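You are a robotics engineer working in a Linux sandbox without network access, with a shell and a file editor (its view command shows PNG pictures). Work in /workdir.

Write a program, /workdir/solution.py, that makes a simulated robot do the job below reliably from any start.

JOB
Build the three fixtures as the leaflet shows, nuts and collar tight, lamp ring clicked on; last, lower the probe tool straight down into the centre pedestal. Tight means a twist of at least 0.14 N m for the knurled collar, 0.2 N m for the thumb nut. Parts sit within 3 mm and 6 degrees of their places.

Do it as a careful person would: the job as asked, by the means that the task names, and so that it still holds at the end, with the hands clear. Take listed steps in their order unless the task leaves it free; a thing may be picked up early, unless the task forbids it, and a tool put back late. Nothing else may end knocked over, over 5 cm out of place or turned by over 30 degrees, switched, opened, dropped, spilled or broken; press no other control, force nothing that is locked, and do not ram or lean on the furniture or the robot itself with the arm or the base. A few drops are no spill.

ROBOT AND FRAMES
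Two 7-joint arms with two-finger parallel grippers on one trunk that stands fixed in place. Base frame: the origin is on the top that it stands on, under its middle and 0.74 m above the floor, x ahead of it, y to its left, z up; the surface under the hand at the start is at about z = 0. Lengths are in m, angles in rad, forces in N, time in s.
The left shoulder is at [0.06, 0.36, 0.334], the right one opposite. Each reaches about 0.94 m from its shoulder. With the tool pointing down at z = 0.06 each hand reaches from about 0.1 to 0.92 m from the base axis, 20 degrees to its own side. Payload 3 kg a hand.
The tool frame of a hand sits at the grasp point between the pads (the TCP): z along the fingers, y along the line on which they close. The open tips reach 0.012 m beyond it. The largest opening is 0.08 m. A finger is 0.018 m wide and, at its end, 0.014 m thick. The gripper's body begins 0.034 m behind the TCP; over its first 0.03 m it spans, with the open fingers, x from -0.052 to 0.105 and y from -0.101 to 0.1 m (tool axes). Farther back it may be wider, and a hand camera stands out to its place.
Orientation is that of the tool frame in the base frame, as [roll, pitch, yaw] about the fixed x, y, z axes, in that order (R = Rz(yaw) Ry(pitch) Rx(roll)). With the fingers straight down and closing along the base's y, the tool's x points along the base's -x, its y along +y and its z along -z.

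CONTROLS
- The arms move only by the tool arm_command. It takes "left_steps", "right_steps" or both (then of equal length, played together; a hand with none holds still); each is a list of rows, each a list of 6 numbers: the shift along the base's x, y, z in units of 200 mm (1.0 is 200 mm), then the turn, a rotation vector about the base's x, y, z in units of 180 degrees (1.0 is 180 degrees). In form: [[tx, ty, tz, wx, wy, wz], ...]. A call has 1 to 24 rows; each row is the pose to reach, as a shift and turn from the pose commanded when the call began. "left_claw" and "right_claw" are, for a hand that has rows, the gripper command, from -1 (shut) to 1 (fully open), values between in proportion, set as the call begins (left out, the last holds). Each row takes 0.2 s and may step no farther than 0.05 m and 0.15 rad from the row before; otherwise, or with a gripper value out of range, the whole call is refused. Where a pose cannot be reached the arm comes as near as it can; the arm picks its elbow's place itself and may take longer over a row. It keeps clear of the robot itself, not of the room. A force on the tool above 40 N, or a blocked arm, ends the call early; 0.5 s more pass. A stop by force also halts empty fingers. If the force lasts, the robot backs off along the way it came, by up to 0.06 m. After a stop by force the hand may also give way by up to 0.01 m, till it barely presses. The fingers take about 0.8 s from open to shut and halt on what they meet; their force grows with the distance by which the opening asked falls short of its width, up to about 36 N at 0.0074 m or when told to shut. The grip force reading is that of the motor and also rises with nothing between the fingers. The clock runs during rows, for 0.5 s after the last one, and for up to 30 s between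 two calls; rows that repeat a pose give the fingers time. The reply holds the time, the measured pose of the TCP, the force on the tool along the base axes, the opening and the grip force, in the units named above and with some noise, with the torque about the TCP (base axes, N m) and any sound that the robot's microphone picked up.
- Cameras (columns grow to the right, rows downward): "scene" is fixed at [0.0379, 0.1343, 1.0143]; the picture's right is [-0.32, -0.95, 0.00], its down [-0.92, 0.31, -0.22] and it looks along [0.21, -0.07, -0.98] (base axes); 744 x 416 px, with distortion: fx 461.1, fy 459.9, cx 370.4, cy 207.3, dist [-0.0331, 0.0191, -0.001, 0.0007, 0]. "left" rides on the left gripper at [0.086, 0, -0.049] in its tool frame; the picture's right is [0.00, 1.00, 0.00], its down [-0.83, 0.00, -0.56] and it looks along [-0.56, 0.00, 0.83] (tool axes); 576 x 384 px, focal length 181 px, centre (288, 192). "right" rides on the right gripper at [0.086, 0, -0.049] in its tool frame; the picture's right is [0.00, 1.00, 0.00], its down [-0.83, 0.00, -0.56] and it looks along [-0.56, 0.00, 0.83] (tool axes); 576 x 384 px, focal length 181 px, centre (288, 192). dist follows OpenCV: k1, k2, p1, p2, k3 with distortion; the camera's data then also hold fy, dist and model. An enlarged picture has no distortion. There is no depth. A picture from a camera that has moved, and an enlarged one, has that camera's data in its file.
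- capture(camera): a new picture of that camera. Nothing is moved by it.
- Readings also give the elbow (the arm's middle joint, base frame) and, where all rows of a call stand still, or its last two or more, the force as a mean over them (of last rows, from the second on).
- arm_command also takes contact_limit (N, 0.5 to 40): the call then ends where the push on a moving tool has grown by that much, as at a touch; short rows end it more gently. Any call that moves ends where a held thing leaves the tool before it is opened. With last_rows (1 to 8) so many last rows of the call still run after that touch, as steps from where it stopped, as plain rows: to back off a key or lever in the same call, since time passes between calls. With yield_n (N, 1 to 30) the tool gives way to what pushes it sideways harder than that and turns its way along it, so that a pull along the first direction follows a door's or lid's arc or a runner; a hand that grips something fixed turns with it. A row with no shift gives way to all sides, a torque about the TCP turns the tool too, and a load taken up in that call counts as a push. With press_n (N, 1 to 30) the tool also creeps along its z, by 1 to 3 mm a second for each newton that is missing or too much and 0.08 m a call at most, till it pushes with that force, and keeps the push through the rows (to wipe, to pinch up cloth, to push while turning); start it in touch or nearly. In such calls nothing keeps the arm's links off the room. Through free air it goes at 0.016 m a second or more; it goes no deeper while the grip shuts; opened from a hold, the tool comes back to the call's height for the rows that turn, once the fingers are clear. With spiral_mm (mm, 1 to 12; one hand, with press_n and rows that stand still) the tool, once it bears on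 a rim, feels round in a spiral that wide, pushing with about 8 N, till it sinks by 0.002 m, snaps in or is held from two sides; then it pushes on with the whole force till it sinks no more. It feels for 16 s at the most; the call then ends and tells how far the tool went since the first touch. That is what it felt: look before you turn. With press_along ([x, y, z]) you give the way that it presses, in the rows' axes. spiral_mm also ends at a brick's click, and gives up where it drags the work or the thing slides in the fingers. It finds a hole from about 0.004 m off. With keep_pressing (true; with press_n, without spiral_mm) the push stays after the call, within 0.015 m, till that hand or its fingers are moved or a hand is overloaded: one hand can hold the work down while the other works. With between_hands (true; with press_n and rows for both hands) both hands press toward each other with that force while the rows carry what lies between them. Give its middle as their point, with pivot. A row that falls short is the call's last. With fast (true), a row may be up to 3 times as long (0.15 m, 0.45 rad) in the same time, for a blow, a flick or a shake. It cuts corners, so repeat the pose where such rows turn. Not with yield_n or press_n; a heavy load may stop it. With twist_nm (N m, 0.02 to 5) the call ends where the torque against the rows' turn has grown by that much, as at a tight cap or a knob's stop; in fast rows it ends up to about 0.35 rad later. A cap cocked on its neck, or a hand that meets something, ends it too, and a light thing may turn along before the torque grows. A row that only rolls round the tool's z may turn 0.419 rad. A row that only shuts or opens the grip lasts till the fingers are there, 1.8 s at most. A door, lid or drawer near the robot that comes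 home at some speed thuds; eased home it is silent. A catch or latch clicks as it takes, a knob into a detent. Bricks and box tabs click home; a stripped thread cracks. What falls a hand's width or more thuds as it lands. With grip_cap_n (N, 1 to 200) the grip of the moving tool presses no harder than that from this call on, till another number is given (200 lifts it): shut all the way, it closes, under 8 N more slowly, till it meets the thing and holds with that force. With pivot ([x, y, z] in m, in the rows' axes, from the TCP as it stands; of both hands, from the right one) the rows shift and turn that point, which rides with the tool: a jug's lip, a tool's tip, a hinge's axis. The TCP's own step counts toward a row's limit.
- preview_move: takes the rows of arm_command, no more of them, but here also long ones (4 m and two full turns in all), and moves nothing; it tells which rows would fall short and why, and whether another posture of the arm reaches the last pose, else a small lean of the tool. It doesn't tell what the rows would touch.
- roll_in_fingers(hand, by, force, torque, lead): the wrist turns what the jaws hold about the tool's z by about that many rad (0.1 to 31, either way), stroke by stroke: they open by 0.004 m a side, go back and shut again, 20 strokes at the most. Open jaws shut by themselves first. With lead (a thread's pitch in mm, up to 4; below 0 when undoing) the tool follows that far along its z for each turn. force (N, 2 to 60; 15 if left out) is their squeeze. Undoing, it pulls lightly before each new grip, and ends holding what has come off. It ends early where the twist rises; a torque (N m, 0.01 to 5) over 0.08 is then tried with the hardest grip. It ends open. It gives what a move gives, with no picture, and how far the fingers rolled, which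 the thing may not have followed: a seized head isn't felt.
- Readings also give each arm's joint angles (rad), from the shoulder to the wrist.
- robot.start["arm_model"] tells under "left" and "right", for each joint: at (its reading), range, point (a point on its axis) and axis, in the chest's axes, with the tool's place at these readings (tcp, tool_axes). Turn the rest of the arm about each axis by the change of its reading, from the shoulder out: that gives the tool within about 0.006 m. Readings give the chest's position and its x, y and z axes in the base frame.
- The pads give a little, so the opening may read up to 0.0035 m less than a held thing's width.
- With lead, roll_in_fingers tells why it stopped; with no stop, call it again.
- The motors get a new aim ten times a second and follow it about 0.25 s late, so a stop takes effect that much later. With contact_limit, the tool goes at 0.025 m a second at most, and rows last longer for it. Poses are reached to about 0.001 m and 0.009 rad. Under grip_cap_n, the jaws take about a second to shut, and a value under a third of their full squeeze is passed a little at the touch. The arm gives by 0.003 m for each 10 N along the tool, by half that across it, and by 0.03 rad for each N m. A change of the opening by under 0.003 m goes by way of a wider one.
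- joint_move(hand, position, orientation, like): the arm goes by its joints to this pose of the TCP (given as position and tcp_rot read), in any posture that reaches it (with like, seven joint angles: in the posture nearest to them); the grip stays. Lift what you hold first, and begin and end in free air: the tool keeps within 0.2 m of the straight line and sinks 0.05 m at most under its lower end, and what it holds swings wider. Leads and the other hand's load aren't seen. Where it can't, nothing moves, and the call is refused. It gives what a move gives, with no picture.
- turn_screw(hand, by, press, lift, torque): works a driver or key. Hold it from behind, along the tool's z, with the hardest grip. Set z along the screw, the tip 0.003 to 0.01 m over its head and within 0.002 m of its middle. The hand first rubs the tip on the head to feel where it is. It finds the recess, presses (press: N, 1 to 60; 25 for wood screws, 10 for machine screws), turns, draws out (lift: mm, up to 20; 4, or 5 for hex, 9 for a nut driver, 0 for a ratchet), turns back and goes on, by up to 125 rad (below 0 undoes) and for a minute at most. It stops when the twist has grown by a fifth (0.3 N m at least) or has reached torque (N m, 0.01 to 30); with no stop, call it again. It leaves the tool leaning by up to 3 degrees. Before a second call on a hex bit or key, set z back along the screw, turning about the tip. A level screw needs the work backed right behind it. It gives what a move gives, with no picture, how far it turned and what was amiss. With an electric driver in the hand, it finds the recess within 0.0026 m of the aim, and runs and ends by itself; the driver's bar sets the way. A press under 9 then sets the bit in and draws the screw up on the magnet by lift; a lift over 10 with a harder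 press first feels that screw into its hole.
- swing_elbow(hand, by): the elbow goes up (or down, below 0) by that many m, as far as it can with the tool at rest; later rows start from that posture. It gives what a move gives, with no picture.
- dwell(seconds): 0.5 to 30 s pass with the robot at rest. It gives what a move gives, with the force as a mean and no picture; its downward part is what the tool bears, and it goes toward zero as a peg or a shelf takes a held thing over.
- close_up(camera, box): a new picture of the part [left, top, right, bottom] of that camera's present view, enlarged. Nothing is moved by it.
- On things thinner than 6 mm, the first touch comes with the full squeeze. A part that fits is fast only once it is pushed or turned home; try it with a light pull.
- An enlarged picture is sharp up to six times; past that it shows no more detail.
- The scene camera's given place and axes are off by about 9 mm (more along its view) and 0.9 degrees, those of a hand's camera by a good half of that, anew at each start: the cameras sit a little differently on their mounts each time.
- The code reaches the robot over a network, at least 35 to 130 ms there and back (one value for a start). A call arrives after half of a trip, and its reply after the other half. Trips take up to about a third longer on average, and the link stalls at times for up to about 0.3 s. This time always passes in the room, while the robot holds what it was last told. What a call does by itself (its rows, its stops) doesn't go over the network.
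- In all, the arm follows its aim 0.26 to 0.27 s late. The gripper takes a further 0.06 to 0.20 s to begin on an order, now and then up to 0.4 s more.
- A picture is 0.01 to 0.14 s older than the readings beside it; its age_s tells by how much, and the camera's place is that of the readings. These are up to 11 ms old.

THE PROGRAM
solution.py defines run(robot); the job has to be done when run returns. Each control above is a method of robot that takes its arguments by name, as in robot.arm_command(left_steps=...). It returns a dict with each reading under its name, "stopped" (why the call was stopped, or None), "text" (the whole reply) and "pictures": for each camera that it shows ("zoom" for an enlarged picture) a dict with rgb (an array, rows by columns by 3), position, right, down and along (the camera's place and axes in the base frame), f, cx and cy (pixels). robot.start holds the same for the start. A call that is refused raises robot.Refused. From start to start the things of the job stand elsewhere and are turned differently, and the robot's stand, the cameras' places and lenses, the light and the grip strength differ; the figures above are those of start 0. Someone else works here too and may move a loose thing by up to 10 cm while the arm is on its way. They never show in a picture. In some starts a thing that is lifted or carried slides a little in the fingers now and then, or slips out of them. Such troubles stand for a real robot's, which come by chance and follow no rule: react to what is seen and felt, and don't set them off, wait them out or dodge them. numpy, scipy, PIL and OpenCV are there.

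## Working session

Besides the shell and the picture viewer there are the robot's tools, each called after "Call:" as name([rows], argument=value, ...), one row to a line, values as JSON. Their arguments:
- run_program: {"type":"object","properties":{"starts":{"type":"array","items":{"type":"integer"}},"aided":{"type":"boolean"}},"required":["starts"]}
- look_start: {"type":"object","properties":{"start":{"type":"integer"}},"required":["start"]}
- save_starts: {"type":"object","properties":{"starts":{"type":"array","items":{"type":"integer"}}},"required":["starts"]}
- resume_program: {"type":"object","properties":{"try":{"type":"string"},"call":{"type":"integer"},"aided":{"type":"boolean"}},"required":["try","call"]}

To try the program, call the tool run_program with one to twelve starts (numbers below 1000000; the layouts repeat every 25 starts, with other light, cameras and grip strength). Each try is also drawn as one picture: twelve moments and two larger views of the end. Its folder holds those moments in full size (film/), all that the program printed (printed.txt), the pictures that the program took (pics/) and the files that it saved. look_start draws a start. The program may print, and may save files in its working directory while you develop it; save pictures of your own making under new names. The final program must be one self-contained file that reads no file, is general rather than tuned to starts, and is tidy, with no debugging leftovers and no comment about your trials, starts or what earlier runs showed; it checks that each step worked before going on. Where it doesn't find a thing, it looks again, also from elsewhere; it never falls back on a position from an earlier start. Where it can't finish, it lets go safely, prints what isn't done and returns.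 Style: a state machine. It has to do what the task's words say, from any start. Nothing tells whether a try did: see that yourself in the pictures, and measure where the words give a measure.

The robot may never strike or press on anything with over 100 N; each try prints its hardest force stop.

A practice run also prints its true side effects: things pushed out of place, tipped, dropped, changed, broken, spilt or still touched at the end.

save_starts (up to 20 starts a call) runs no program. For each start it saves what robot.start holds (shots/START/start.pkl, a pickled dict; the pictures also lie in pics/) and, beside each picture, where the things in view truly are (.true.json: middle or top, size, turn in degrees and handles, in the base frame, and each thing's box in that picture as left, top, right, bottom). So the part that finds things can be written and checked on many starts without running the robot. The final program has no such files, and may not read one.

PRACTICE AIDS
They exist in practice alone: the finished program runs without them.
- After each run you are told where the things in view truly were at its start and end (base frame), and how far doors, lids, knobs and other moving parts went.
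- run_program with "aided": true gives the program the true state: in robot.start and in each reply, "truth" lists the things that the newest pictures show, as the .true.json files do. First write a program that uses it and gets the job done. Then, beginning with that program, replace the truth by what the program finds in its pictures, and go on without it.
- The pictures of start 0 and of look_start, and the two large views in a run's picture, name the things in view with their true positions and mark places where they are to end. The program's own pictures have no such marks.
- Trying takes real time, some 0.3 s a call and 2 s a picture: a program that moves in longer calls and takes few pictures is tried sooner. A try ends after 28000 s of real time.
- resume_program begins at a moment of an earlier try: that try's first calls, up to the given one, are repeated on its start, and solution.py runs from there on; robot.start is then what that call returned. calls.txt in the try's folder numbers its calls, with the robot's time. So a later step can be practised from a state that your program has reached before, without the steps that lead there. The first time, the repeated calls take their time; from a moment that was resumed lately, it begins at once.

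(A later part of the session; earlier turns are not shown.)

```bash
cd /workdir && cat src/c_fit.py src/d_find.py
```

```text
# ---------------------------------------------------------------- pictures and edge fitting

class View:
    """One picture, with the place of the hand that took it and of the camera on that hand."""

    def __init__(self, picture, hand, mount, blockers=()):
        self.f = picture["f"]
        self.middle = np.array([picture["cx"], picture["cy"]]) - 0.5
        self.size = np.array(picture["rgb"].shape[1::-1])
        self.hand, self.camera = hand, hand * mount
        self.blockers = list(blockers)
        self.smooth = cv2.GaussianBlur(picture["rgb"].astype(np.float32), (0, 0), 0.8)
        self.grey = np.median(np.log(self.smooth[::6, ::6].reshape(-1, 3) + 8), 0)

    def behind(self, blockers):
        """The same view, with more things (pose, shape) in the way."""
        view = copy(self)
        view.blockers = self.blockers + blockers
        return view

    def project(self, points, camera=None):
        q = (camera or self.camera).to_local(points)
        depth = np.maximum(q[..., 2], 1e-3)
        return self.middle + self.f * q[..., :2] / depth[..., None], depth

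    def inside(self, pixels, margin=2):
        return ((pixels >= margin) & (pixels <= self.size - 1 - margin)).all(-1)

    def sample(self, pixels, image=None):
        pixels = np.clip(pixels, -9, 9999).astype(np.float32)
        flat = pixels.reshape(len(pixels), -1, 2)
        image = self.smooth if image is None else image
        found = cv2.remap(image, flat, None, cv2.INTER_LINEAR, borderMode=cv2.BORDER_REPLICATE)
        return found.reshape(pixels.shape[:-1] + image.shape[2:])

    def on_plane(self, pixels, z):
        rays = np.c_[(np.atleast_2d(pixels) - self.middle) / self.f, np.ones(len(np.atleast_2d(pixels)))]
        rays = rays @ self.camera.R.T
        return self.camera.p + rays * ((z - self.camera.p[2]) / rays[:, 2:])


def given_camera(picture):
    axes = np.array([picture["right"], picture["down"], picture["along"]], float).T
    return Pose(picture["position"], Rotation.from_matrix(axes).as_matrix())


RAY_STEPS = np.array([1.2, 2.2, 3.5, 5, 7, 10, 13, 17, 21, 26, 32, 38, 45, 53, 62, 72]) * MM


def hidden(points, eye, pose, shape, margin):
    """Which points the shape at this pose hides from the eye."""
    samples = points[:, None] + unit(eye - points)[:, None] * RAY_STEPS[:, None]
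    local = pose.to_local(samples)
    covered = np.zeros(len(points), bool)
    for prism in bodies(shape):
        covered |= prism.distance(local).min(1) < margin
    return covered


def visible_edges(shape, pose, view, spacing):
    """The shape's edge points that the view sees: points and tangents (part frame), prism numbers."""
    eye = pose.to_local(view.camera.p)
    points, tangents, owners = [], [], []
    for number, prism in enumerate(shape):
        if prism.kind == "bulk":
            continue
        xy, normals = prism.outline(spacing)
        along = np.c_[-normals[:, 1], normals[:, 0], np.zeros(len(xy))]
        facing = ((eye[:2] - xy) * normals).sum(1) > 0.15 * np.abs(eye[2] - prism.low)
        every = np.ones(len(xy), bool)
        rings = [(prism.high, every if eye[2] > prism.high else facing & (prism.kind == "solid"))]
        if prism.kind == "solid":
            rings.append((prism.low, facing if eye[2] > prism.low else every))
            fine, outward = prism.outline(0.15 * MM if prism.corner > 0.4 * MM else spacing)
            if (np.abs(eye[:2] - prism.centre) > prism.half).any():
                ahead = prism.centre - eye[:2]
                rays = fine - eye[:2]
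                bearing = np.arctan2(rays @ [-ahead[1], ahead[0]], rays @ ahead)
                heights = np.arange(prism.low + 0.8 * MM, prism.high - 0.7 * MM, spacing)
                if np.linalg.norm(ahead) > 0.3 * abs(eye[2] - prism.high):
                    for k in (bearing.argmin(), bearing.argmax()):
                        points.append(np.c_[np.tile(fine[k], (len(heights), 1)), heights])
                        tangents.append(np.tile(UP, (len(heights), 1)))
                        owners.append(np.full(len(heights), number))
        for z, keep in rings:
            points.append(np.c_[xy, np.full(len(xy), z)][keep])
            tangents.append(along[keep])
            owners.append(np.full(keep.sum(), number))
    points, tangents, owners = np.vstack(points), np.vstack(tangents), np.concatenate(owners)
    world = pose.to_world(points)
    keep = view.inside(view.project(world)[0], 4) & ~hidden(world, view.camera.p, pose, shape, -0.25 * MM)
    for other_pose, other_shape in view.blockers:
        keep &= ~hidden(world, view.camera.p, other_pose, other_shape, 0.5 * MM)
    return points[keep], tangents[keep], owners[keep]


class Edges:
    """The edge strength across each visible edge point of a shape in one view."""

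    def __init__(self, shape, pose, view, reach, spacing):
        self.view = view
        self.points, tangents, self.owners = visible_edges(shape, pose, view, spacing)
        if len(self.points) == 0:
            return
        world = pose.to_world(self.points)
        self.pixels, depth = view.project(world)
        along = unit(view.project(world + tangents @ pose.R.T * 0.1 * MM)[0] - self.pixels + 1e-9)
        self.normals = along[:, ::-1] * [1, -1]
        self.scale = depth / view.f
        width = min(reach / np.median(self.scale) + 1.5, 110)
        self.offsets = np.arange(-round(2 * width), round(2 * width) + 1) / 2
        wide = np.arange(-round(2 * width) - 6, round(2 * width) + 7) / 2
        spots = self.pixels[:, None] + wide[:, None] * self.normals[:, None]
        profile = sum(view.sample(spots + k * along[:, None]) for k in (-1.5, 0, 1.5)) / 3
        before, after = profile[:, 3:-9], profile[:, 9:-3]
        self.response = np.linalg.norm(after - before, axis=-1)
        level = np.maximum(np.linalg.norm(before, axis=-1), np.linalg.norm(after, axis=-1))
        self.strength = self.response / (level + 40)
        printed = np.array([prism.kind == "line" for prism in shape])[self.owners]
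        if printed.any():
            grey = profile[printed].mean(-1)
            self.response[printed] = (grey[:, :-12] + grey[:, 12:]) / 2 - grey[:, 6:-6]
            sides = np.minimum(grey[:, :-12], grey[:, 12:])
            self.strength[printed] = np.maximum(sides - grey[:, 6:-6], 0) / (sides + 25)
        self.strength[~view.inside(spots[:, 6:-6])] = 0

    def match(self, reach):
        """For each point the best edge near it: its pixel and how much it counts."""
        r, rows = self.response, np.arange(len(self.points))
        peak = np.zeros(r.shape, bool)
        peak[:, 1:-1] = (r[:, 1:-1] >= r[:, :-2]) & (r[:, 1:-1] > r[:, 2:])
        distance = self.offsets * self.scale[:, None]
        width = np.maximum(reach, 1.5 * self.scale)[:, None]
        merit = peak * self.strength / (self.strength + 0.25) * np.exp(-(distance / width) ** 2)
        k = np.clip(merit.argmax(1), 1, r.shape[1] - 2)
        left, top, right = r[rows, k - 1], r[rows, k], r[rows, k + 1]
        nudge = np.clip((left - right) / np.minimum(2 * (left - 2 * top + right), -1e-6), -0.5, 0.5)
        self.found = self.pixels + (self.offsets[k] + nudge / 2)[:, None] * self.normals
        self.weight = np.clip((self.strength[rows, k] - 0.025) / 0.07, 0, 1) * peak[rows, k]

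    def errors(self, pose, camera=None):
        pixels = self.view.project(pose.to_world(self.points), camera)[0]
        return ((pixels - self.found) * self.normals).sum(1) * self.scale


def nudged(pose, step, axes, pivot):
    """The pose shifted and turned by a step of six numbers, given along axes and about a pivot."""
    R = turn(axes @ step[3:])
    return Pose(pivot + R @ (pose.p - pivot) + axes @ step[:3], R @ pose.R)


class Fit:
    """A fitted pose, with the share of the expected edges that the pictures confirm."""

    def __init__(self, pose, support, count):
        self.pose, self.support, self.count = pose, support, count


def fit_shape(shape, guess, views, spread, reach=1.5 * MM, axes=None, pivot=None):
    """Fits a shape to the edges in the views. spread: how far each of the six freedoms may be off."""
    axes = np.eye(3) if axes is None else axes
    pivot = guess.p if pivot is None else pivot
    spread = np.maximum(np.array(spread, float), 1e-7)
    spacing = np.clip(shape_size(shape) / 25, 0.6 * MM, 5 * MM)
    step = np.zeros(6)
    reaches = [r for r in np.array([5, 3, 2, 1.2, 0.8]) * MM if r < reach]
    for reach in [reach] + reaches + [0.5 * MM, 0.4 * MM]:
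        pose = nudged(guess, step, axes, pivot)
        sets = [Edges(shape, pose, view, 1.5 * reach, spacing) for view in views]
        sets = [edges for edges in sets if len(edges.points)]
        if not sets:
            return Fit(guess, 0.0, 0)
        for edges in sets:
            edges.match(reach)
        weight = np.concatenate([edges.weight for edges in sets])
        pixel = np.concatenate([edges.scale for edges in sets])

        def errors(trial):
            placed = nudged(guess, trial, axes, pivot)
            return np.concatenate([edges.errors(placed) for edges in sets])

        error = errors(step)
        slope = np.array([errors(step + 1e-5 * e) - error for e in np.eye(6)]).T / 1e-5
        noise = np.maximum(reach / 2.5, 0.6 * pixel)
        change = np.zeros(6)
        for _ in range(6):
            w = 0.15 * weight / (noise ** 2 + (error + slope @ change) ** 2)
            system = slope.T @ (slope * w[:, None]) + np.diag(spread ** -2)
            change = np.linalg.solve(system, -slope.T @ (w * error) - step / spread ** 2)
        step = step + change
    close = np.abs(errors(step)) < np.maximum(0.45 * MM, 1.1 * pixel)
    return Fit(nudged(guess, step, axes, pivot), float(np.mean(close * np.minimum(2 * weight, 1))), len(close))


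def scan_shape(shape, guess, views, steps, axes=None, pivot=None, keep=1):
    """Tries many small steps (rows of six numbers) and returns the poses whose edges match best."""
    axes = np.eye(3) if axes is None else axes
    pivot = guess.p if pivot is None else pivot
    size = shape_size(shape)
    score = np.zeros(len(steps))
    for view in views:
        points, tangents, _ = visible_edges(shape, guess, view, max(size / 14, MM))
        if len(points) == 0:
            continue
        world = guess.to_world(points)
        pixels, depth = view.project(world)
        along = unit(view.project(world + tangents @ guess.R.T * 0.1 * MM)[0] - pixels + 1e-9)
        doubled = np.c_[along[:, 1] ** 2 - along[:, 0] ** 2, -2 * along[:, 0] * along[:, 1]]
        field = edge_field(view.smooth, max(0.45 * MM * view.f / np.median(depth), 0.7))
        for rotation in np.unique(steps[:, 3:], axis=0):
            chosen = np.flatnonzero((steps[:, 3:] == rotation).all(1))
            turned = nudged(guess, np.r_[0, 0, 0, rotation], axes, pivot).to_world(points)
            spots = view.project(turned + (steps[chosen, :3] @ axes.T)[:, None])[0]
            agree = (view.sample(spots, field) * doubled).sum(-1) * view.inside(spots, 0)
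            score[chosen] += np.maximum(agree, 0).mean(1)
    weights = np.array([1, 1, 1, size, size, size])
    best = []
    while len(best) < keep and score.max() > -1:
        k = score.argmax()
        best.append(nudged(guess, steps[k], axes, pivot))
        score[np.linalg.norm((steps - steps[k]) * weights, axis=1) < 2.2 * MM] = -1
    return best or [guess]


def edge_field(image, blur):
    """Edge direction at each pixel as a doubled angle, its length saturating with contrast."""
    gx, gy = (cv2.Sobel(image, cv2.CV_32F, *d, ksize=3, scale=0.125) for d in ((1, 0), (0, 1)))
    xx, yy, xy = (gx * gx).sum(-1), (gy * gy).sum(-1), (gx * gy).sum(-1)
    floor = (0.03 * np.linalg.norm(image, axis=-1) + 1.5) ** 2
    field = np.dstack([xx - yy, 2 * xy]) / (xx + yy + floor)[..., None]
    return cv2.GaussianBlur(field.astype(np.float32), (0, 0), blur)


def search_shape(shape, guess, views, steps, spread, axes=None, pivot=None, keep=3):
    """A scan followed by a fit of its best results."""
    starts = scan_shape(shape, guess, views, steps, axes, pivot, keep)
    fits = [fit_shape(shape, start, views, spread, 1.2 * MM, axes, pivot) for start in starts]
    return max(fits, key=lambda fit: fit.support)


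# ---------------------------------------------------------------- searching the table

def tint_match(kind, colours, view):
    """How well colours (0 to 255) agree with the kind's tint, from 0 to 1."""
    logs = np.log(colours + 8) - view.grey
    tints = logs[..., ::2] - logs[..., 1:2]
    if not kind.tint.any():
        return np.clip(2 - np.linalg.norm(tints, axis=-1) / 0.16, 0, 1)
    way = unit(kind.tint)
    along, across = tints @ way, np.abs(tints @ [-way[1], way[0]])
    return np.clip(along / (0.25 * kind.tint @ way), 0, 1) * np.clip(2 - across / (0.22 * np.abs(along) + 0.02), 0, 1)


def tint_share(kind, pose, views):
    """The share of the thing's surface that shows its colour."""
    xy = kind.paint.outline(kind.size / 8)[0]
    points = pose.to_world(np.c_[xy, np.full(len(xy), kind.paint.high)])
    shares = [np.zeros(1)]
    for view in views:
        pixels = view.project(points)[0]
        shares.append(tint_match(kind, view.sample(pixels), view)[view.inside(pixels)])
    return np.concatenate(shares).mean()


def flatten(kind, views, z, low, high, pitch):
    """Edge directions and tint of the views on the level plane at height z; rows run along x."""
    xs, ys = (np.arange(low[k], high[k], pitch) for k in (0, 1))
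    grid = np.stack(np.broadcast_arrays(xs[:, None], ys[None, :], z), -1)
    layers = np.zeros((3,) + grid.shape[:2], np.float32)
    for view in views:
        pixels = view.project(grid)[0]
        seen = view.inside(pixels, -0.5)
        if seen.any():
            image = view.sample(pixels)
            layers[:2, seen] = edge_field(image, 1.1)[seen].T
            layers[2, seen] = tint_match(kind, image[seen], view)
    return layers


def template(kind, yaw, pitch):
    """What the layers of flatten() hold at the thing's face."""
    half = int(kind.size / pitch) + 2
    kernel = np.zeros((2 * half + 1, 2 * half + 1, 3), np.float32)
    R = turn(UP * yaw)[:2, :2]
    face = [p.outline(pitch / 2) for p in kind.shape if p.kind != "bulk" and abs(p.high - kind.face) < 2 * MM]
    points, normals = (np.vstack(x) @ R.T for x in zip(*face))
    doubled = np.c_[normals[:, 1] ** 2 - normals[:, 0] ** 2, 2 * normals[:, 0] * normals[:, 1]]
    np.add.at(kernel[..., :2], tuple(np.round(points / pitch + half).astype(int).T), doubled / len(points))
    points = kind.paint.outline(pitch)[0] @ R.T
    np.add.at(kernel[..., 2], tuple(np.round(points / pitch + half).astype(int).T), 0.5 / len(points))
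    return kernel


def candidates(kind, views, zone, foot=0.0, count=12):
    """Level poses in the zone (two corners) at which edges and tint best match the thing's face."""
    pitch = MM if kind.size < 25 * MM else 1.5 * MM if kind.size < 90 * MM else 3 * MM
    low, high = np.min(zone, 0) - kind.size, np.max(zone, 0) + kind.size
    layers = flatten(kind, views, foot + kind.face, low, high, pitch)
    yaws = np.arange(0, kind.period, 2.5 * pitch / kind.size) if kind.period else np.zeros(1)
    best, best_yaw = np.zeros(layers.shape[1:]), np.zeros(layers.shape[1:])
    for yaw in yaws:
        kernel = template(kind, yaw, pitch)
        score = sum(cv2.filter2D(layers[k], -1, kernel[..., k], borderType=cv2.BORDER_CONSTANT) for k in range(3))
        best_yaw[score > best] = yaw
        best = np.maximum(best, score)
    radius = int(0.3 * kind.size / pitch) + 2
    for _ in range(count):
        i, j = np.unravel_index(best.argmax(), best.shape)
        if best[i, j] < 0.5:
            return
        yield Pose.level(np.r_[low + np.array([i, j]) * pitch, foot], best_yaw[i, j])
        best[max(i - radius, 0):i + radius + 1, max(j - radius, 0):j + radius + 1] = 0


def clashes(kind, pose, things):
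    """Whether a thing at this pose would stand in, or right under, one of the others."""
    points = pose.to_world(kind.skin[::3])
    for other in things:
        local = other.pose.to_local(points)
        if other.kind is LEAFLET:
            inside = (np.abs(local[:, 0]) < 0.215) & (local[:, 2] < 0)
        else:
            inside = distance(other.kind.shape, local) < -2 * MM
        if inside.mean() > 0.08:
            return True
    return False


def half_turns(kind, pose):
    return [pose, pose * Pose.level((0, 0, 0), np.pi)] if kind.period > np.pi else [pose]


def find_loose(kind, views, zone, things, foot=0.0):
    """The best fit of a loose part that rests at the height foot, or None."""
    spread = [3 * MM, 3 * MM, 0.2 * MM, 0.002, 0.002, 0.1]
    if kind is STEEL:
        spread[2:5] = 10 * MM, 0.3, 0.3
    starts = (pose for pose in candidates(kind, views, zone, foot)
              if tint_share(kind, pose, views) > 0.5 and not clashes(kind, pose, things))
    fits = []
    for start in islice(starts, 3):
        fits += [fit_shape(kind.shape, pose, views, spread, 2 * MM) for pose in half_turns(kind, start)]
        if max(fit.support for fit in fits) > 0.72:
            break
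    return max((fit for fit in fits if fit.support > 0.42), key=lambda fit: fit.support, default=None)


def find_rack(kind, views, zone, things):
    """The best fit of a rack together with what it holds, or None."""
    shape = kind.shape + [prism for part, u, z in SLOTS.get(kind, ()) for prism in moved(part.shape, u, z)]
    steps = step_grid((27 * MM, 1.5 * MM), (18 * MM, 1.5 * MM), 0, 0, 0, (3 * DEG, 1.5 * DEG))
    starts = (pose for pose in candidates(kind, views, zone)
              if tint_share(kind, pose, views) > 0.25 and not clashes(kind, pose, things))
    fits = [search_shape(shape, start * Pose.level((0, 0, 0), yaw), views, steps,
                         [3 * MM, 3 * MM, 0.2 * MM, 0.002, 0.002, 0.05], start.R, keep=1)
            for start in islice(starts, 2) for yaw in ((0, np.pi) if kind in SLOTS else (0,))]
    return max((fit for fit in fits if fit.support > 0.4), key=lambda fit: fit.support, default=None)


def find_leaflet(views, plate):
    """The leaflet, which stands beyond the base plate and faces the robot, or None."""
    guess = plate * Pose((0, 0.17, 0), turn([LEAFLET_SLOPE, 0, 0]))
    steps = step_grid((0.2, 4 * MM), (0.075, 3 * MM), 0, 0, 0, (18 * DEG, DEG))
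    spread = [5 * MM, 5 * MM, 0.3 * MM, 0.02, 0.002, 0.03]
    starts = scan_shape(LEAFLET.shape, guess, views, steps, plate.R, keep=4)
    fit = max((fit_shape(LEAFLET.shape, start, views, spread, 4 * MM, plate.R) for start in starts), key=lambda f: f.support)
    return fit if fit.support > 0.4 else None


def calibrate(views, plate):
    """Where the camera sits on its mount and where the base plate lies, from views of the plate's lines."""
    sets = []
    for view in views:
        steps = step_grid((18 * MM, 1.5 * MM), (18 * MM, 1.5 * MM), (8 * MM, 4 * MM), 0, 0, 0)
        fit = search_shape(BASE_PLATE.shape, plate, [view], steps, [0.01, 0.01, 0.01, 0.02, 0.02, 0.03], pivot=view.hand.p * [1, 1, 0])
        if fit.support > 0.45:
            edges = Edges(BASE_PLATE.shape, fit.pose, view, MM, 3 * MM)
            edges.match(0.5 * MM)
            edges.weight *= (np.abs(edges.errors(fit.pose)) < 0.4 * MM) * np.where(edges.owners > 0, 1, 0.1)
            sets.append(edges)
    if len(sets) < len(views) - 1:
        return None
    spread = np.array([8 * MM] * 3 + [DEG] * 3 + [20 * MM, 20 * MM, 0.2 * MM, 0.1 * DEG, 0.1 * DEG, 3 * DEG])

    def placed(x):
        return CAMERA * Pose(x[:3], turn(x[3:6])), nudged(plate, x[6:], np.eye(3), plate.p)

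    def errors(x):
        mount, pose = placed(x)
        misses = [e.errors(pose, e.view.hand * mount) * e.weight / np.linalg.norm(e.weight) for e in sets]
        return np.r_[np.concatenate(misses) / (0.12 * MM), x / spread]

    solved = least_squares(errors, np.zeros(12), x_scale=spread)
    return placed(solved.x)
```

```bash
cd /workdir && cat src/e_arm.py src/f_plan.py
```

```text
# ---------------------------------------------------------------- the arms

# The hand frame is the tool frame turned over: z runs up the fingers, the camera sits at -x.
FLIP = np.diag([-1.0, 1.0, -1.0])
CAMERA = Pose([-0.086, 0, 0.049], turn([0, -np.arcsin(0.5617), 0]) @ np.array([[0, 1, 0], [1, 0, 0], [0, 0, -1.0]]))
FOCAL, PICTURE = 181.1, np.array([576, 384])
FULL_OPENING = 80 * MM
TIP = 12 * MM


def gripper(opening):
    """The hand as prisms in the hand frame, the two fingertips last."""
    half = opening / MM / 2
    shape = [box(32, 101, 12, 34, 100, kind="bulk"), box(12, 20, 2, 39, 75, u=41, kind="bulk"),
             box(10, 13, 2, 42, 72, u=-86, kind="bulk"), box(38, 13, 2, 54, 75, u=-70, kind="bulk"),
             rod(55, 100, 250, kind="bulk")]
    for half_u, half_v, low, high in ((10.5, 13, 18, 34), (10.5, 10, 5, 18), (9, 7, -12, 5)):
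        shape += [box(half_u, half_v, 1, low, high, v=side * (half + half_v), kind="bulk") for side in (-1, 1)]
    return shape


def hand_pose(p, yaw, lean=0.0):
    """lean > 0 points the fingers toward the camera's side."""
    return Pose(p, turn(UP * yaw) @ turn([0, lean, 0]))


Shot = namedtuple("Shot", "picture pose opening")


class Link:
    """The robot with its newest readings."""

    def __init__(self, robot):
        self.robot, self.readings = robot, robot.start

    def call(self, control, **arguments):
        reply = getattr(self.robot, control)(**arguments)
        if "left_position" in reply:
            self.readings = reply
        return reply


class Arm:
    """One arm with its gripper and camera. Its poses are hand frames; aim is the one last commanded."""

    def __init__(self, link, hand):
        self.link, self.hand = link, hand
        self.side = 1 if hand == "left" else -1
        start = link.robot.start
        self.base = np.array(start["arm_model"][hand]["point"][0]) * [1, 1, 0]
        self.shoulder = self.base + UP * start["chest position"][2]
        self.mount, self.aim = CAMERA, self.pose
        self.shots = [Shot(start["pictures"][hand], self.pose, self.opening)]
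        self.match_readings()

    def reading(self, name):
        return self.link.readings[f"{self.hand}_{name}"]

    @property
    def pose(self):
        R = Rotation.from_euler("xyz", self.reading("tcp_rot")).as_matrix()
        return Pose(self.reading("position"), R @ FLIP)

    @property
    def opening(self):
        return self.reading("opening")

    def bearing(self, point):
        return np.arctan2(point[1] - self.base[1], point[0] - self.base[0])

    def roll(self, pose):
        """The hand's yaw as seen from the arm's base, on the branch that the last joint can reach."""
        middle = -45 * DEG * self.side
        return wrap(pose.yaw - self.bearing(pose.p) - middle) + middle

    def between(self, a, b, stride):
        """Poses from a to b along an arc round the arm's base, no more than the stride (shift, turn) apart."""
        ends = np.array([np.r_[np.linalg.norm((pose.p - self.base)[:2]), self.bearing(pose.p), pose.p[2], self.roll(pose),
                               turn_of(turn(-UP * pose.yaw) @ pose.R)] for pose in (a, b)])
        change = ends[1] - ends[0]
        if abs(wrap(change[3])) < 25 * DEG:
            change[3] = wrap(change[3])
        length = np.linalg.norm(change[:3] * [1, ends[:, 0].max(), 1])
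        angle = np.hypot(change[1] + change[3], np.linalg.norm(change[4:])) + 0.3 * np.linalg.norm(change[4:])
        n = max(int(np.ceil(max(length / stride[0], angle / stride[1]))), 1)
        rows = ends[0] + np.arange(1, n + 1)[:, None] / n * change
        return [Pose(self.base + [r * np.cos(bearing), r * np.sin(bearing), z], turn(UP * (bearing + roll)) @ turn(swing))
                for r, bearing, z, roll, *swing in rows]

    def trace(self, path, stride):
        poses = [self.aim]
        for pose in path:
            poses += self.between(poses[-1], pose, stride)
        return poses

    def steps(self, start, poses):
        rows = [np.r_[(pose.p - start.p) / 0.2, turn_of(pose.R @ start.R.T) / np.pi] for pose in poses]
        return {f"{self.hand}_steps": np.round(rows, 6).tolist()}

    def move(self, *path, opening=None, speed=0.22, rest=0, **options):
        """Goes through the poses of the path and rests there for so many rows. Returns why it was stopped, or None."""
        poses = self.trace(path, (speed * 0.2, 0.14))
        poses += poses[-1:] * rest
        if opening is not None:
            options[f"{self.hand}_claw"] = float(np.clip(2 * opening / FULL_OPENING - 1, -1, 1))
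        for k in range(0, len(poses) - 1, 24):
            stopped = self.link.call("arm_command", **self.steps(poses[k], poses[k + 1:k + 25]), **options)["stopped"]
            if stopped:
                break
        self.aim, way = poses[-1], poses[-1].p - poses[0].p
        if stopped and "contact_limit" in options:
            self.aim = self.aim.shifted(way * ((self.pose.p - self.aim.p) @ way) / (way @ way))
        if "press_n" in options or np.linalg.norm(self.aim.p - self.pose.p) > 5 * MM:
            self.aim = self.pose
        return stopped

    def ease(self, pose, rest=0, **options):
        """Comes to the pose along the fingers in shrinking steps, which the arm follows more exactly."""
        gap = np.linalg.norm(pose.p - self.aim.p)
        return self.move(*[pose * Pose(UP * back * MM) for back in (20, 9, 4, 1.5, 0) if back * MM < max(gap - MM, 5 * MM)],
                         rest=rest, **options)

    def settle(self, pose):
        """Eases to the pose and works off what is missing, as finely as the arm steps."""
        self.ease(pose)
        raised = pose * Pose(UP * 2 * MM)
        for share in (0.3, 0.6, 0.6):
            miss, swing = self.pose.p - pose.p, turn_of(self.pose.R @ pose.R.T)
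            if np.abs(miss).max() < 0.75 * MM and np.abs(swing).max() < 0.5 * DEG:
                break
            self.aim = Pose(pose.p + share * miss, turn(share * swing) @ pose.R)
            self.move(raised, pose, raised, pose)

    def set_opening(self, opening):
        return self.move(self.aim, opening=opening)

    def in_range(self, pose):
        """A quick test of whether the elbow and the last joint allow the pose."""
        span = np.linalg.norm(pose.to_world(UP * 0.21) - self.shoulder)
        return 0.283 < span < 0.8 and abs(self.roll(pose) + 45 * DEG * self.side) < 150 * DEG

    def can_follow(self, path):
        poses = self.trace(path, (0.06, 0.35))
        picks = np.unique(np.linspace(1, len(poses) - 1, 24).round().astype(int))
        return "every row is in reach" in self.link.call("preview_move", **self.steps(poses[0], [poses[k] for k in picks]))["text"]

    def eye_at(self, point, yaw, lean=0.0):
        """The hand pose that puts the camera at the point."""
        pose = hand_pose((0, 0, 0), yaw, lean)
        return pose.shifted(point - (pose * CAMERA).p)

    def match_readings(self):
        """Finds by how much the places given with the pictures differ from the arm's readings."""
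        given = [given_camera(shot.picture) for shot in self.shots]
        misses = [camera.p - (shot.pose * CAMERA).p for camera, shot in zip(given, self.shots)]
        rows = [np.c_[np.eye(3), camera.R[:, 2]] for camera in given] + [[0, 0, 0.1, 0]]
        x = np.linalg.lstsq(np.vstack(rows), np.r_[np.concatenate(misses), 0], rcond=None)[0]
        self.bias, self.given_mount = x[:3], CAMERA * Pose(UP * x[3])

    def view(self, shot):
        hand = given_camera(shot.picture).shifted(-self.bias) * self.given_mount.inv()
        return View(shot.picture, hand, self.mount, [(hand, gripper(shot.opening))])

    def shoot(self, window=None):
        """A picture, or an enlarged window (left, top, right, bottom) of it."""
        if window is None:
            picture = self.link.call("capture", camera=self.hand)["pictures"][self.hand]
        else:
            picture = self.link.call("close_up", camera=self.hand, box=[int(x) for x in window])["pictures"]["zoom"]
        return Shot(picture, self.pose, self.opening)

    def look(self, points, margin=4):
        """The sharpest picture that shows all the points."""
        q = (self.pose * self.mount).to_local(np.atleast_2d(points))
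        pixels = np.clip(PICTURE / 2 + FOCAL * q[:, :2] / np.maximum(q[:, 2:], 0.01), 0, PICTURE)
        low, high = pixels.min(0) - margin, pixels.max(0) + margin
        size = np.ceil(np.clip(((high - low) / PICTURE).max(), 1 / 6, 1) * 192) * PICTURE / 192
        corner = np.clip(np.round((low + high - size) / 2), 0, PICTURE - size)
        return self.shoot(np.r_[corner, corner + size])


# ---------------------------------------------------------------- the steps of the leaflet

Grip = namedtuple("Grip", "pose width")
CLEARANCE = 8 * MM


class Step:
    """How one part goes onto its host. Places and widths are in mm.

    seat: where the part's foot ends, and entry: the height at which it first meets anything (host's frame).
    tips: where the fingertips hold the part (its own frame); they may also be a way along u.
    widths: how wide it is there, across v and across u; a round part has one.
    thread: how far a screwed part is screwed down, and twist: the torque that it is to hold.
    click: the push that snaps a part on.
    """

    def __init__(self, part, host, seat, entry, tips, widths, along=0, thread=0, twist=0.0, click=0.0):
        self.part, self.host, self.thread, self.twist, self.click = part, host, thread * MM, twist, click
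        self.seat, self.depth = Pose(np.array(seat) * MM), (entry - seat[2]) * MM
        self.tips = [np.add(tips, (u, 0, 0)) * MM for u in sorted({0, -along, along})]
        ways = range(0, 360, 15 if len(widths) == 1 else 90)
        self.ways = [(way * DEG, widths[way // 90 % len(widths)] * MM) for way in ways]

    def grips(self, lean=0.0):
        """Hand poses in the part's frame, with the fingertips at the right height."""
        cos, sin = np.cos(lean), abs(np.sin(lean))
        drop = max(TIP * cos + 6 * MM * sin, 9 * MM * (cos + sin))
        return [Grip(hand_pose(tips + UP * drop, way, lean), width)
                for tips in self.tips for way, width in self.ways if width + CLEARANCE < FULL_OPENING]


STEPS = [
    Step(ROTARY, BASE_PLATE, (-118.2, 0, 12), 37, (0, 0, 2), (52, 92), along=28),
    Step(PEDESTAL, BASE_PLATE, (0, 11, 12), 22, (0, -11, 18), (27.2, 27.2)),
    Step(NEST, BASE_PLATE, (122, 0, 11.7), 38, (0, 0, 2), (51.8, 103.6), along=34),
    Step(NUTS[0], BASE_PLATE, (-86.2, 0, 24), 37, (0, 0, 8), (24.4,), thread=6, twist=0.2),
    Step(NUTS[1], BASE_PLATE, (158.7, 0, 24.4), 38, (0, 0, 8), (24.4,), thread=6, twist=0.2),
    Step(CHROME, ROTARY, (-14, 0, 4.2), 12, (0, 0, 20), (19.8,)),
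    Step(STEEL, ROTARY, (-14, 0, 12), 40, (0, 0, 0.7), (37.8, 43.6)),
    Step(CORE, CHROME, (0, 0, 13), 36, (0, 0, 24.5), (17.6,)),
    Step(BLUE_RING, CHROME, (0, 0, 12.9), 44, (0, 0, 1.2), (29.8,)),
    Step(CONTACT, PEDESTAL, (0, -11, 10), 39.7, (0, 0, 31), (10.6,)),
    Step(CELL, PEDESTAL, (0, 25.3, 6.3), 15, (0, 0, 13), (14.1,)),
    Step(BARREL, PEDESTAL, (0, -11, 19.7), 50.5, (0, 0, 44), (17,)),
    Step(COLLAR, BARREL, (0, 0, 13.8), 62, (0, 0, 6), (27.2,), thread=4, twist=0.14),
    Step(LAMP_RING, BARREL, (0, 0, 55), 62, (0, 0, 1.2), (22.6,), click=20),
    Step(HOUSING, NEST, (-16, 0, 8.6), 12.6, (0, 0, 5.5), (39.8, 61.6)),
    Step(KEY, CORE, (0, 0, 15), 30.8, (0, 0, 47), (21.4, 99)),
    Step(STYLUS, HOUSING, (16, 5, 0), 15, (0, 0, 55), (20.7, 99)),
    Step(PROBE, LAMP_RING, (0, 0, -24), 10, (0, 0, 52), (19.8, 99)),
]


# ---------------------------------------------------------------- planning

HOVER = Pose(UP * 45 * MM)
Plan = namedtuple("Plan", "arm grip goal final")


def room(hand, opening, points):
    """The gap between the hand and the nearest of the points, or the table."""
    shape = gripper(opening)
    up = hand.R[2]
    lows = [hand.p[2] + up[:2] @ p.centre - np.abs(up[:2]) @ p.half + min(up[2] * p.low, up[2] * p.high) for p in shape]
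    local = hand.to_local(points[points[:, 2] > min(lows) - 0.2 * MM])
    local = local[(np.abs(local[:, :2]) < 0.125).all(1)]
    return min(distance(shape, local).min(initial=0.02), min(lows[:-2]))


def part_room(kind, pose, points):
    """The gap between a part and the nearest of the points."""
    local = pose.to_local(points)
    return distance(kind.shape, local[np.linalg.norm(local[:, :2], axis=1) < kind.size + 0.03]).min(initial=0.03)


def easiest(rated):
    return [entry[1] for entry in sorted(rated, key=lambda entry: entry[0])]


class Scene:
    """Where the things were last seen, and the ways between them."""

    def __init__(self, arms):
        self.arms, self.things = arms, {}
        self.columns = np.vstack([skin([rod(100, 0, 160)], 8 * MM) + arm.base for arm in arms])

    def __getitem__(self, kind):
        return self.things[kind].pose

    def __setitem__(self, kind, pose):
        self.things[kind] = Thing(kind, pose)

    def others(self, *kinds):
        return [thing for kind, thing in self.things.items() if kind not in kinds]

    def obstacles(self, *kinds, near=None):
        """Points on the arms' bases and on all things but these."""
        points = np.vstack([self.columns] + [thing.points for thing in self.others(*kinds)])
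        return points if near is None else points[np.linalg.norm((points - near)[:, :2], axis=1) < 0.21]

    def blockers(self, kind, point):
        """The things that may hide a part of this one."""
        return [(thing.pose, thing.kind.shape) for thing in self.others(kind, LEAFLET)
                if np.linalg.norm(thing.pose.p - point) < thing.kind.size + kind.size + 0.06]

    def seat(self, step):
        return Pose.level((self[step.host] * step.seat).p, self[BASE_PLATE].yaw)

    def route(self, arm, start, end, opening, load=None):
        """A path from start to end that goes just high enough. load: a kind and its pose in the hand."""
        points = self.obstacles(*load[:1] if load else ())
        for height in np.arange(max(start.p[2], end.p[2]), 0.4, 0.012):
            up, over = (pose * Pose(UP * (height - pose.p[2]) / pose.R[2, 2]) for pose in (start, end))
            if all(room(pose.shifted(-UP * 0.012), opening, points) > 3 * MM and (
                    not load or part_room(load[0], pose * load[1], points) > 12 * MM)
                    for pose in arm.between(up, over, (0.015, 0.15))):
                break
        return [up, over, end]

    @staticmethod
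    def effort(arm, pose, grip, points):
        """How awkward it is for the arm to take this grip on a part at this pose."""
        hand = pose * grip.pose
        if not (arm.in_range(hand) and arm.in_range(hand * HOVER)):
            return np.inf
        gap = np.inf
        for back in (0, 0.015, 0.04):
            gap = min(gap, room(hand * Pose(UP * back), grip.width + CLEARANCE, points))
            if gap < 2 * MM:
                return np.inf
        return ((max(14 * MM - gap, 0) / (4 * MM)) ** 2 + (arm.roll(hand) / 1.5) ** 2
                + (np.linalg.norm(hand.p - arm.base) / 0.4) ** 2 + abs(grip.pose.p[0]) / 0.012)

    def rated_grips(self, step, arm, pose, lean=0.0):
        points = self.obstacles(step.part, near=pose.p)
        rated = [(self.effort(arm, pose, grip, points), grip) for grip in step.grips(lean)]
        return [(effort, grip) for effort, grip in rated if effort < np.inf]

    def viewpoints(self, kind):
        """Arms and hand poses from which to look closely at a thing, the easiest first."""
        spot = Pose(self[kind].p * [1, 1, 0])
        points = self.obstacles(near=spot.p)
        views = [(arm, Grip(hand_pose((0, 0, 0), way * DEG, lean * DEG) * Pose(UP * (0.07 + kind.height)), 0.04))
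                 for arm in self.arms for way in range(0, 360, 30) for lean in (0, 20, 40)]
        rated = [(self.effort(arm, spot, grip, points), (arm, spot * grip.pose)) for arm, grip in views]
        return easiest(entry for entry in rated if entry[0] < np.inf)

    def places(self, step):
        """For each arm, the rated grips with which it can seat the part."""
        return {arm: self.rated_grips(step, arm, self.seat(step)) for arm in self.arms}

    def assembly_plans(self, step, pose, places):
        """Ways to take the part from this pose straight to its seat, the easiest first."""
        seat, period, plans = self.seat(step), step.part.period, []
        for arm in self.arms:
            for effort, grip in self.rated_grips(step, arm, pose) if places[arm] else ():
                ends = [(more + 0.2 * abs(wrap((seat * end.pose).yaw - (pose * grip.pose).yaw)), end.pose)
                        for more, end in places[arm] if np.allclose(end.pose.p, grip.pose.p)
                        and (not period or abs(wrap(end.pose.yaw - grip.pose.yaw, period)) < DEG)]
                if ends:
                    more, end = min(ends, key=lambda rated: rated[0])
                    plans.append((effort + more, Plan(arm, grip, seat * end * grip.pose.inv(), True)))
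        return easiest(plans)

    def free_spots(self, step, places):
        """Level poses on the table from which the part can go to its seat, the nearest first."""
        kind = step.part
        spots = step_grid((0.15, 0.025), (0.475, 0.025), 0) + [0.29, 0, 0]
        spots = spots[cKDTree(self.obstacles(kind)[:, :2]).query(spots[:, :2])[0] > min(kind.size, 0.03) + 0.022]
        for spot in spots[np.argsort(np.linalg.norm(spots - self[kind].p, axis=1))]:
            goal = Pose.level(spot, self[BASE_PLATE].yaw)
            if (min(np.linalg.norm(spot - arm.base) for arm in self.arms) > 0.29
                    and part_room(kind, goal, self.obstacles(kind, near=spot)) > 18 * MM and self.assembly_plans(step, goal, places)):
                yield goal

    def fetch_plans(self, step, places):
        """Ways to lift an awkward part to a free spot."""
        pose, kind = self[step.part], step.part
        picks = easiest((effort + (lean / 20) ** 2, (arm, grip)) for arm in self.arms for lean in (-25, -15, 0, 15, 25, 35, 40, 45)
                        for effort, grip in self.rated_grips(step, arm, pose, lean * DEG))
        spots = list(islice(self.free_spots(step, places), 14)) if picks else []
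        for arm, grip in picks:
            for goal in spots:
                if not kind.period:
                    goal = Pose.level(goal.p, pose.yaw + arm.bearing(goal.p) - arm.bearing(pose.p))
                points = self.obstacles(kind, near=goal.p)
                if self.effort(arm, goal, grip, points) < 14:
                    yield Plan(arm, grip, goal, False)
                    break
```

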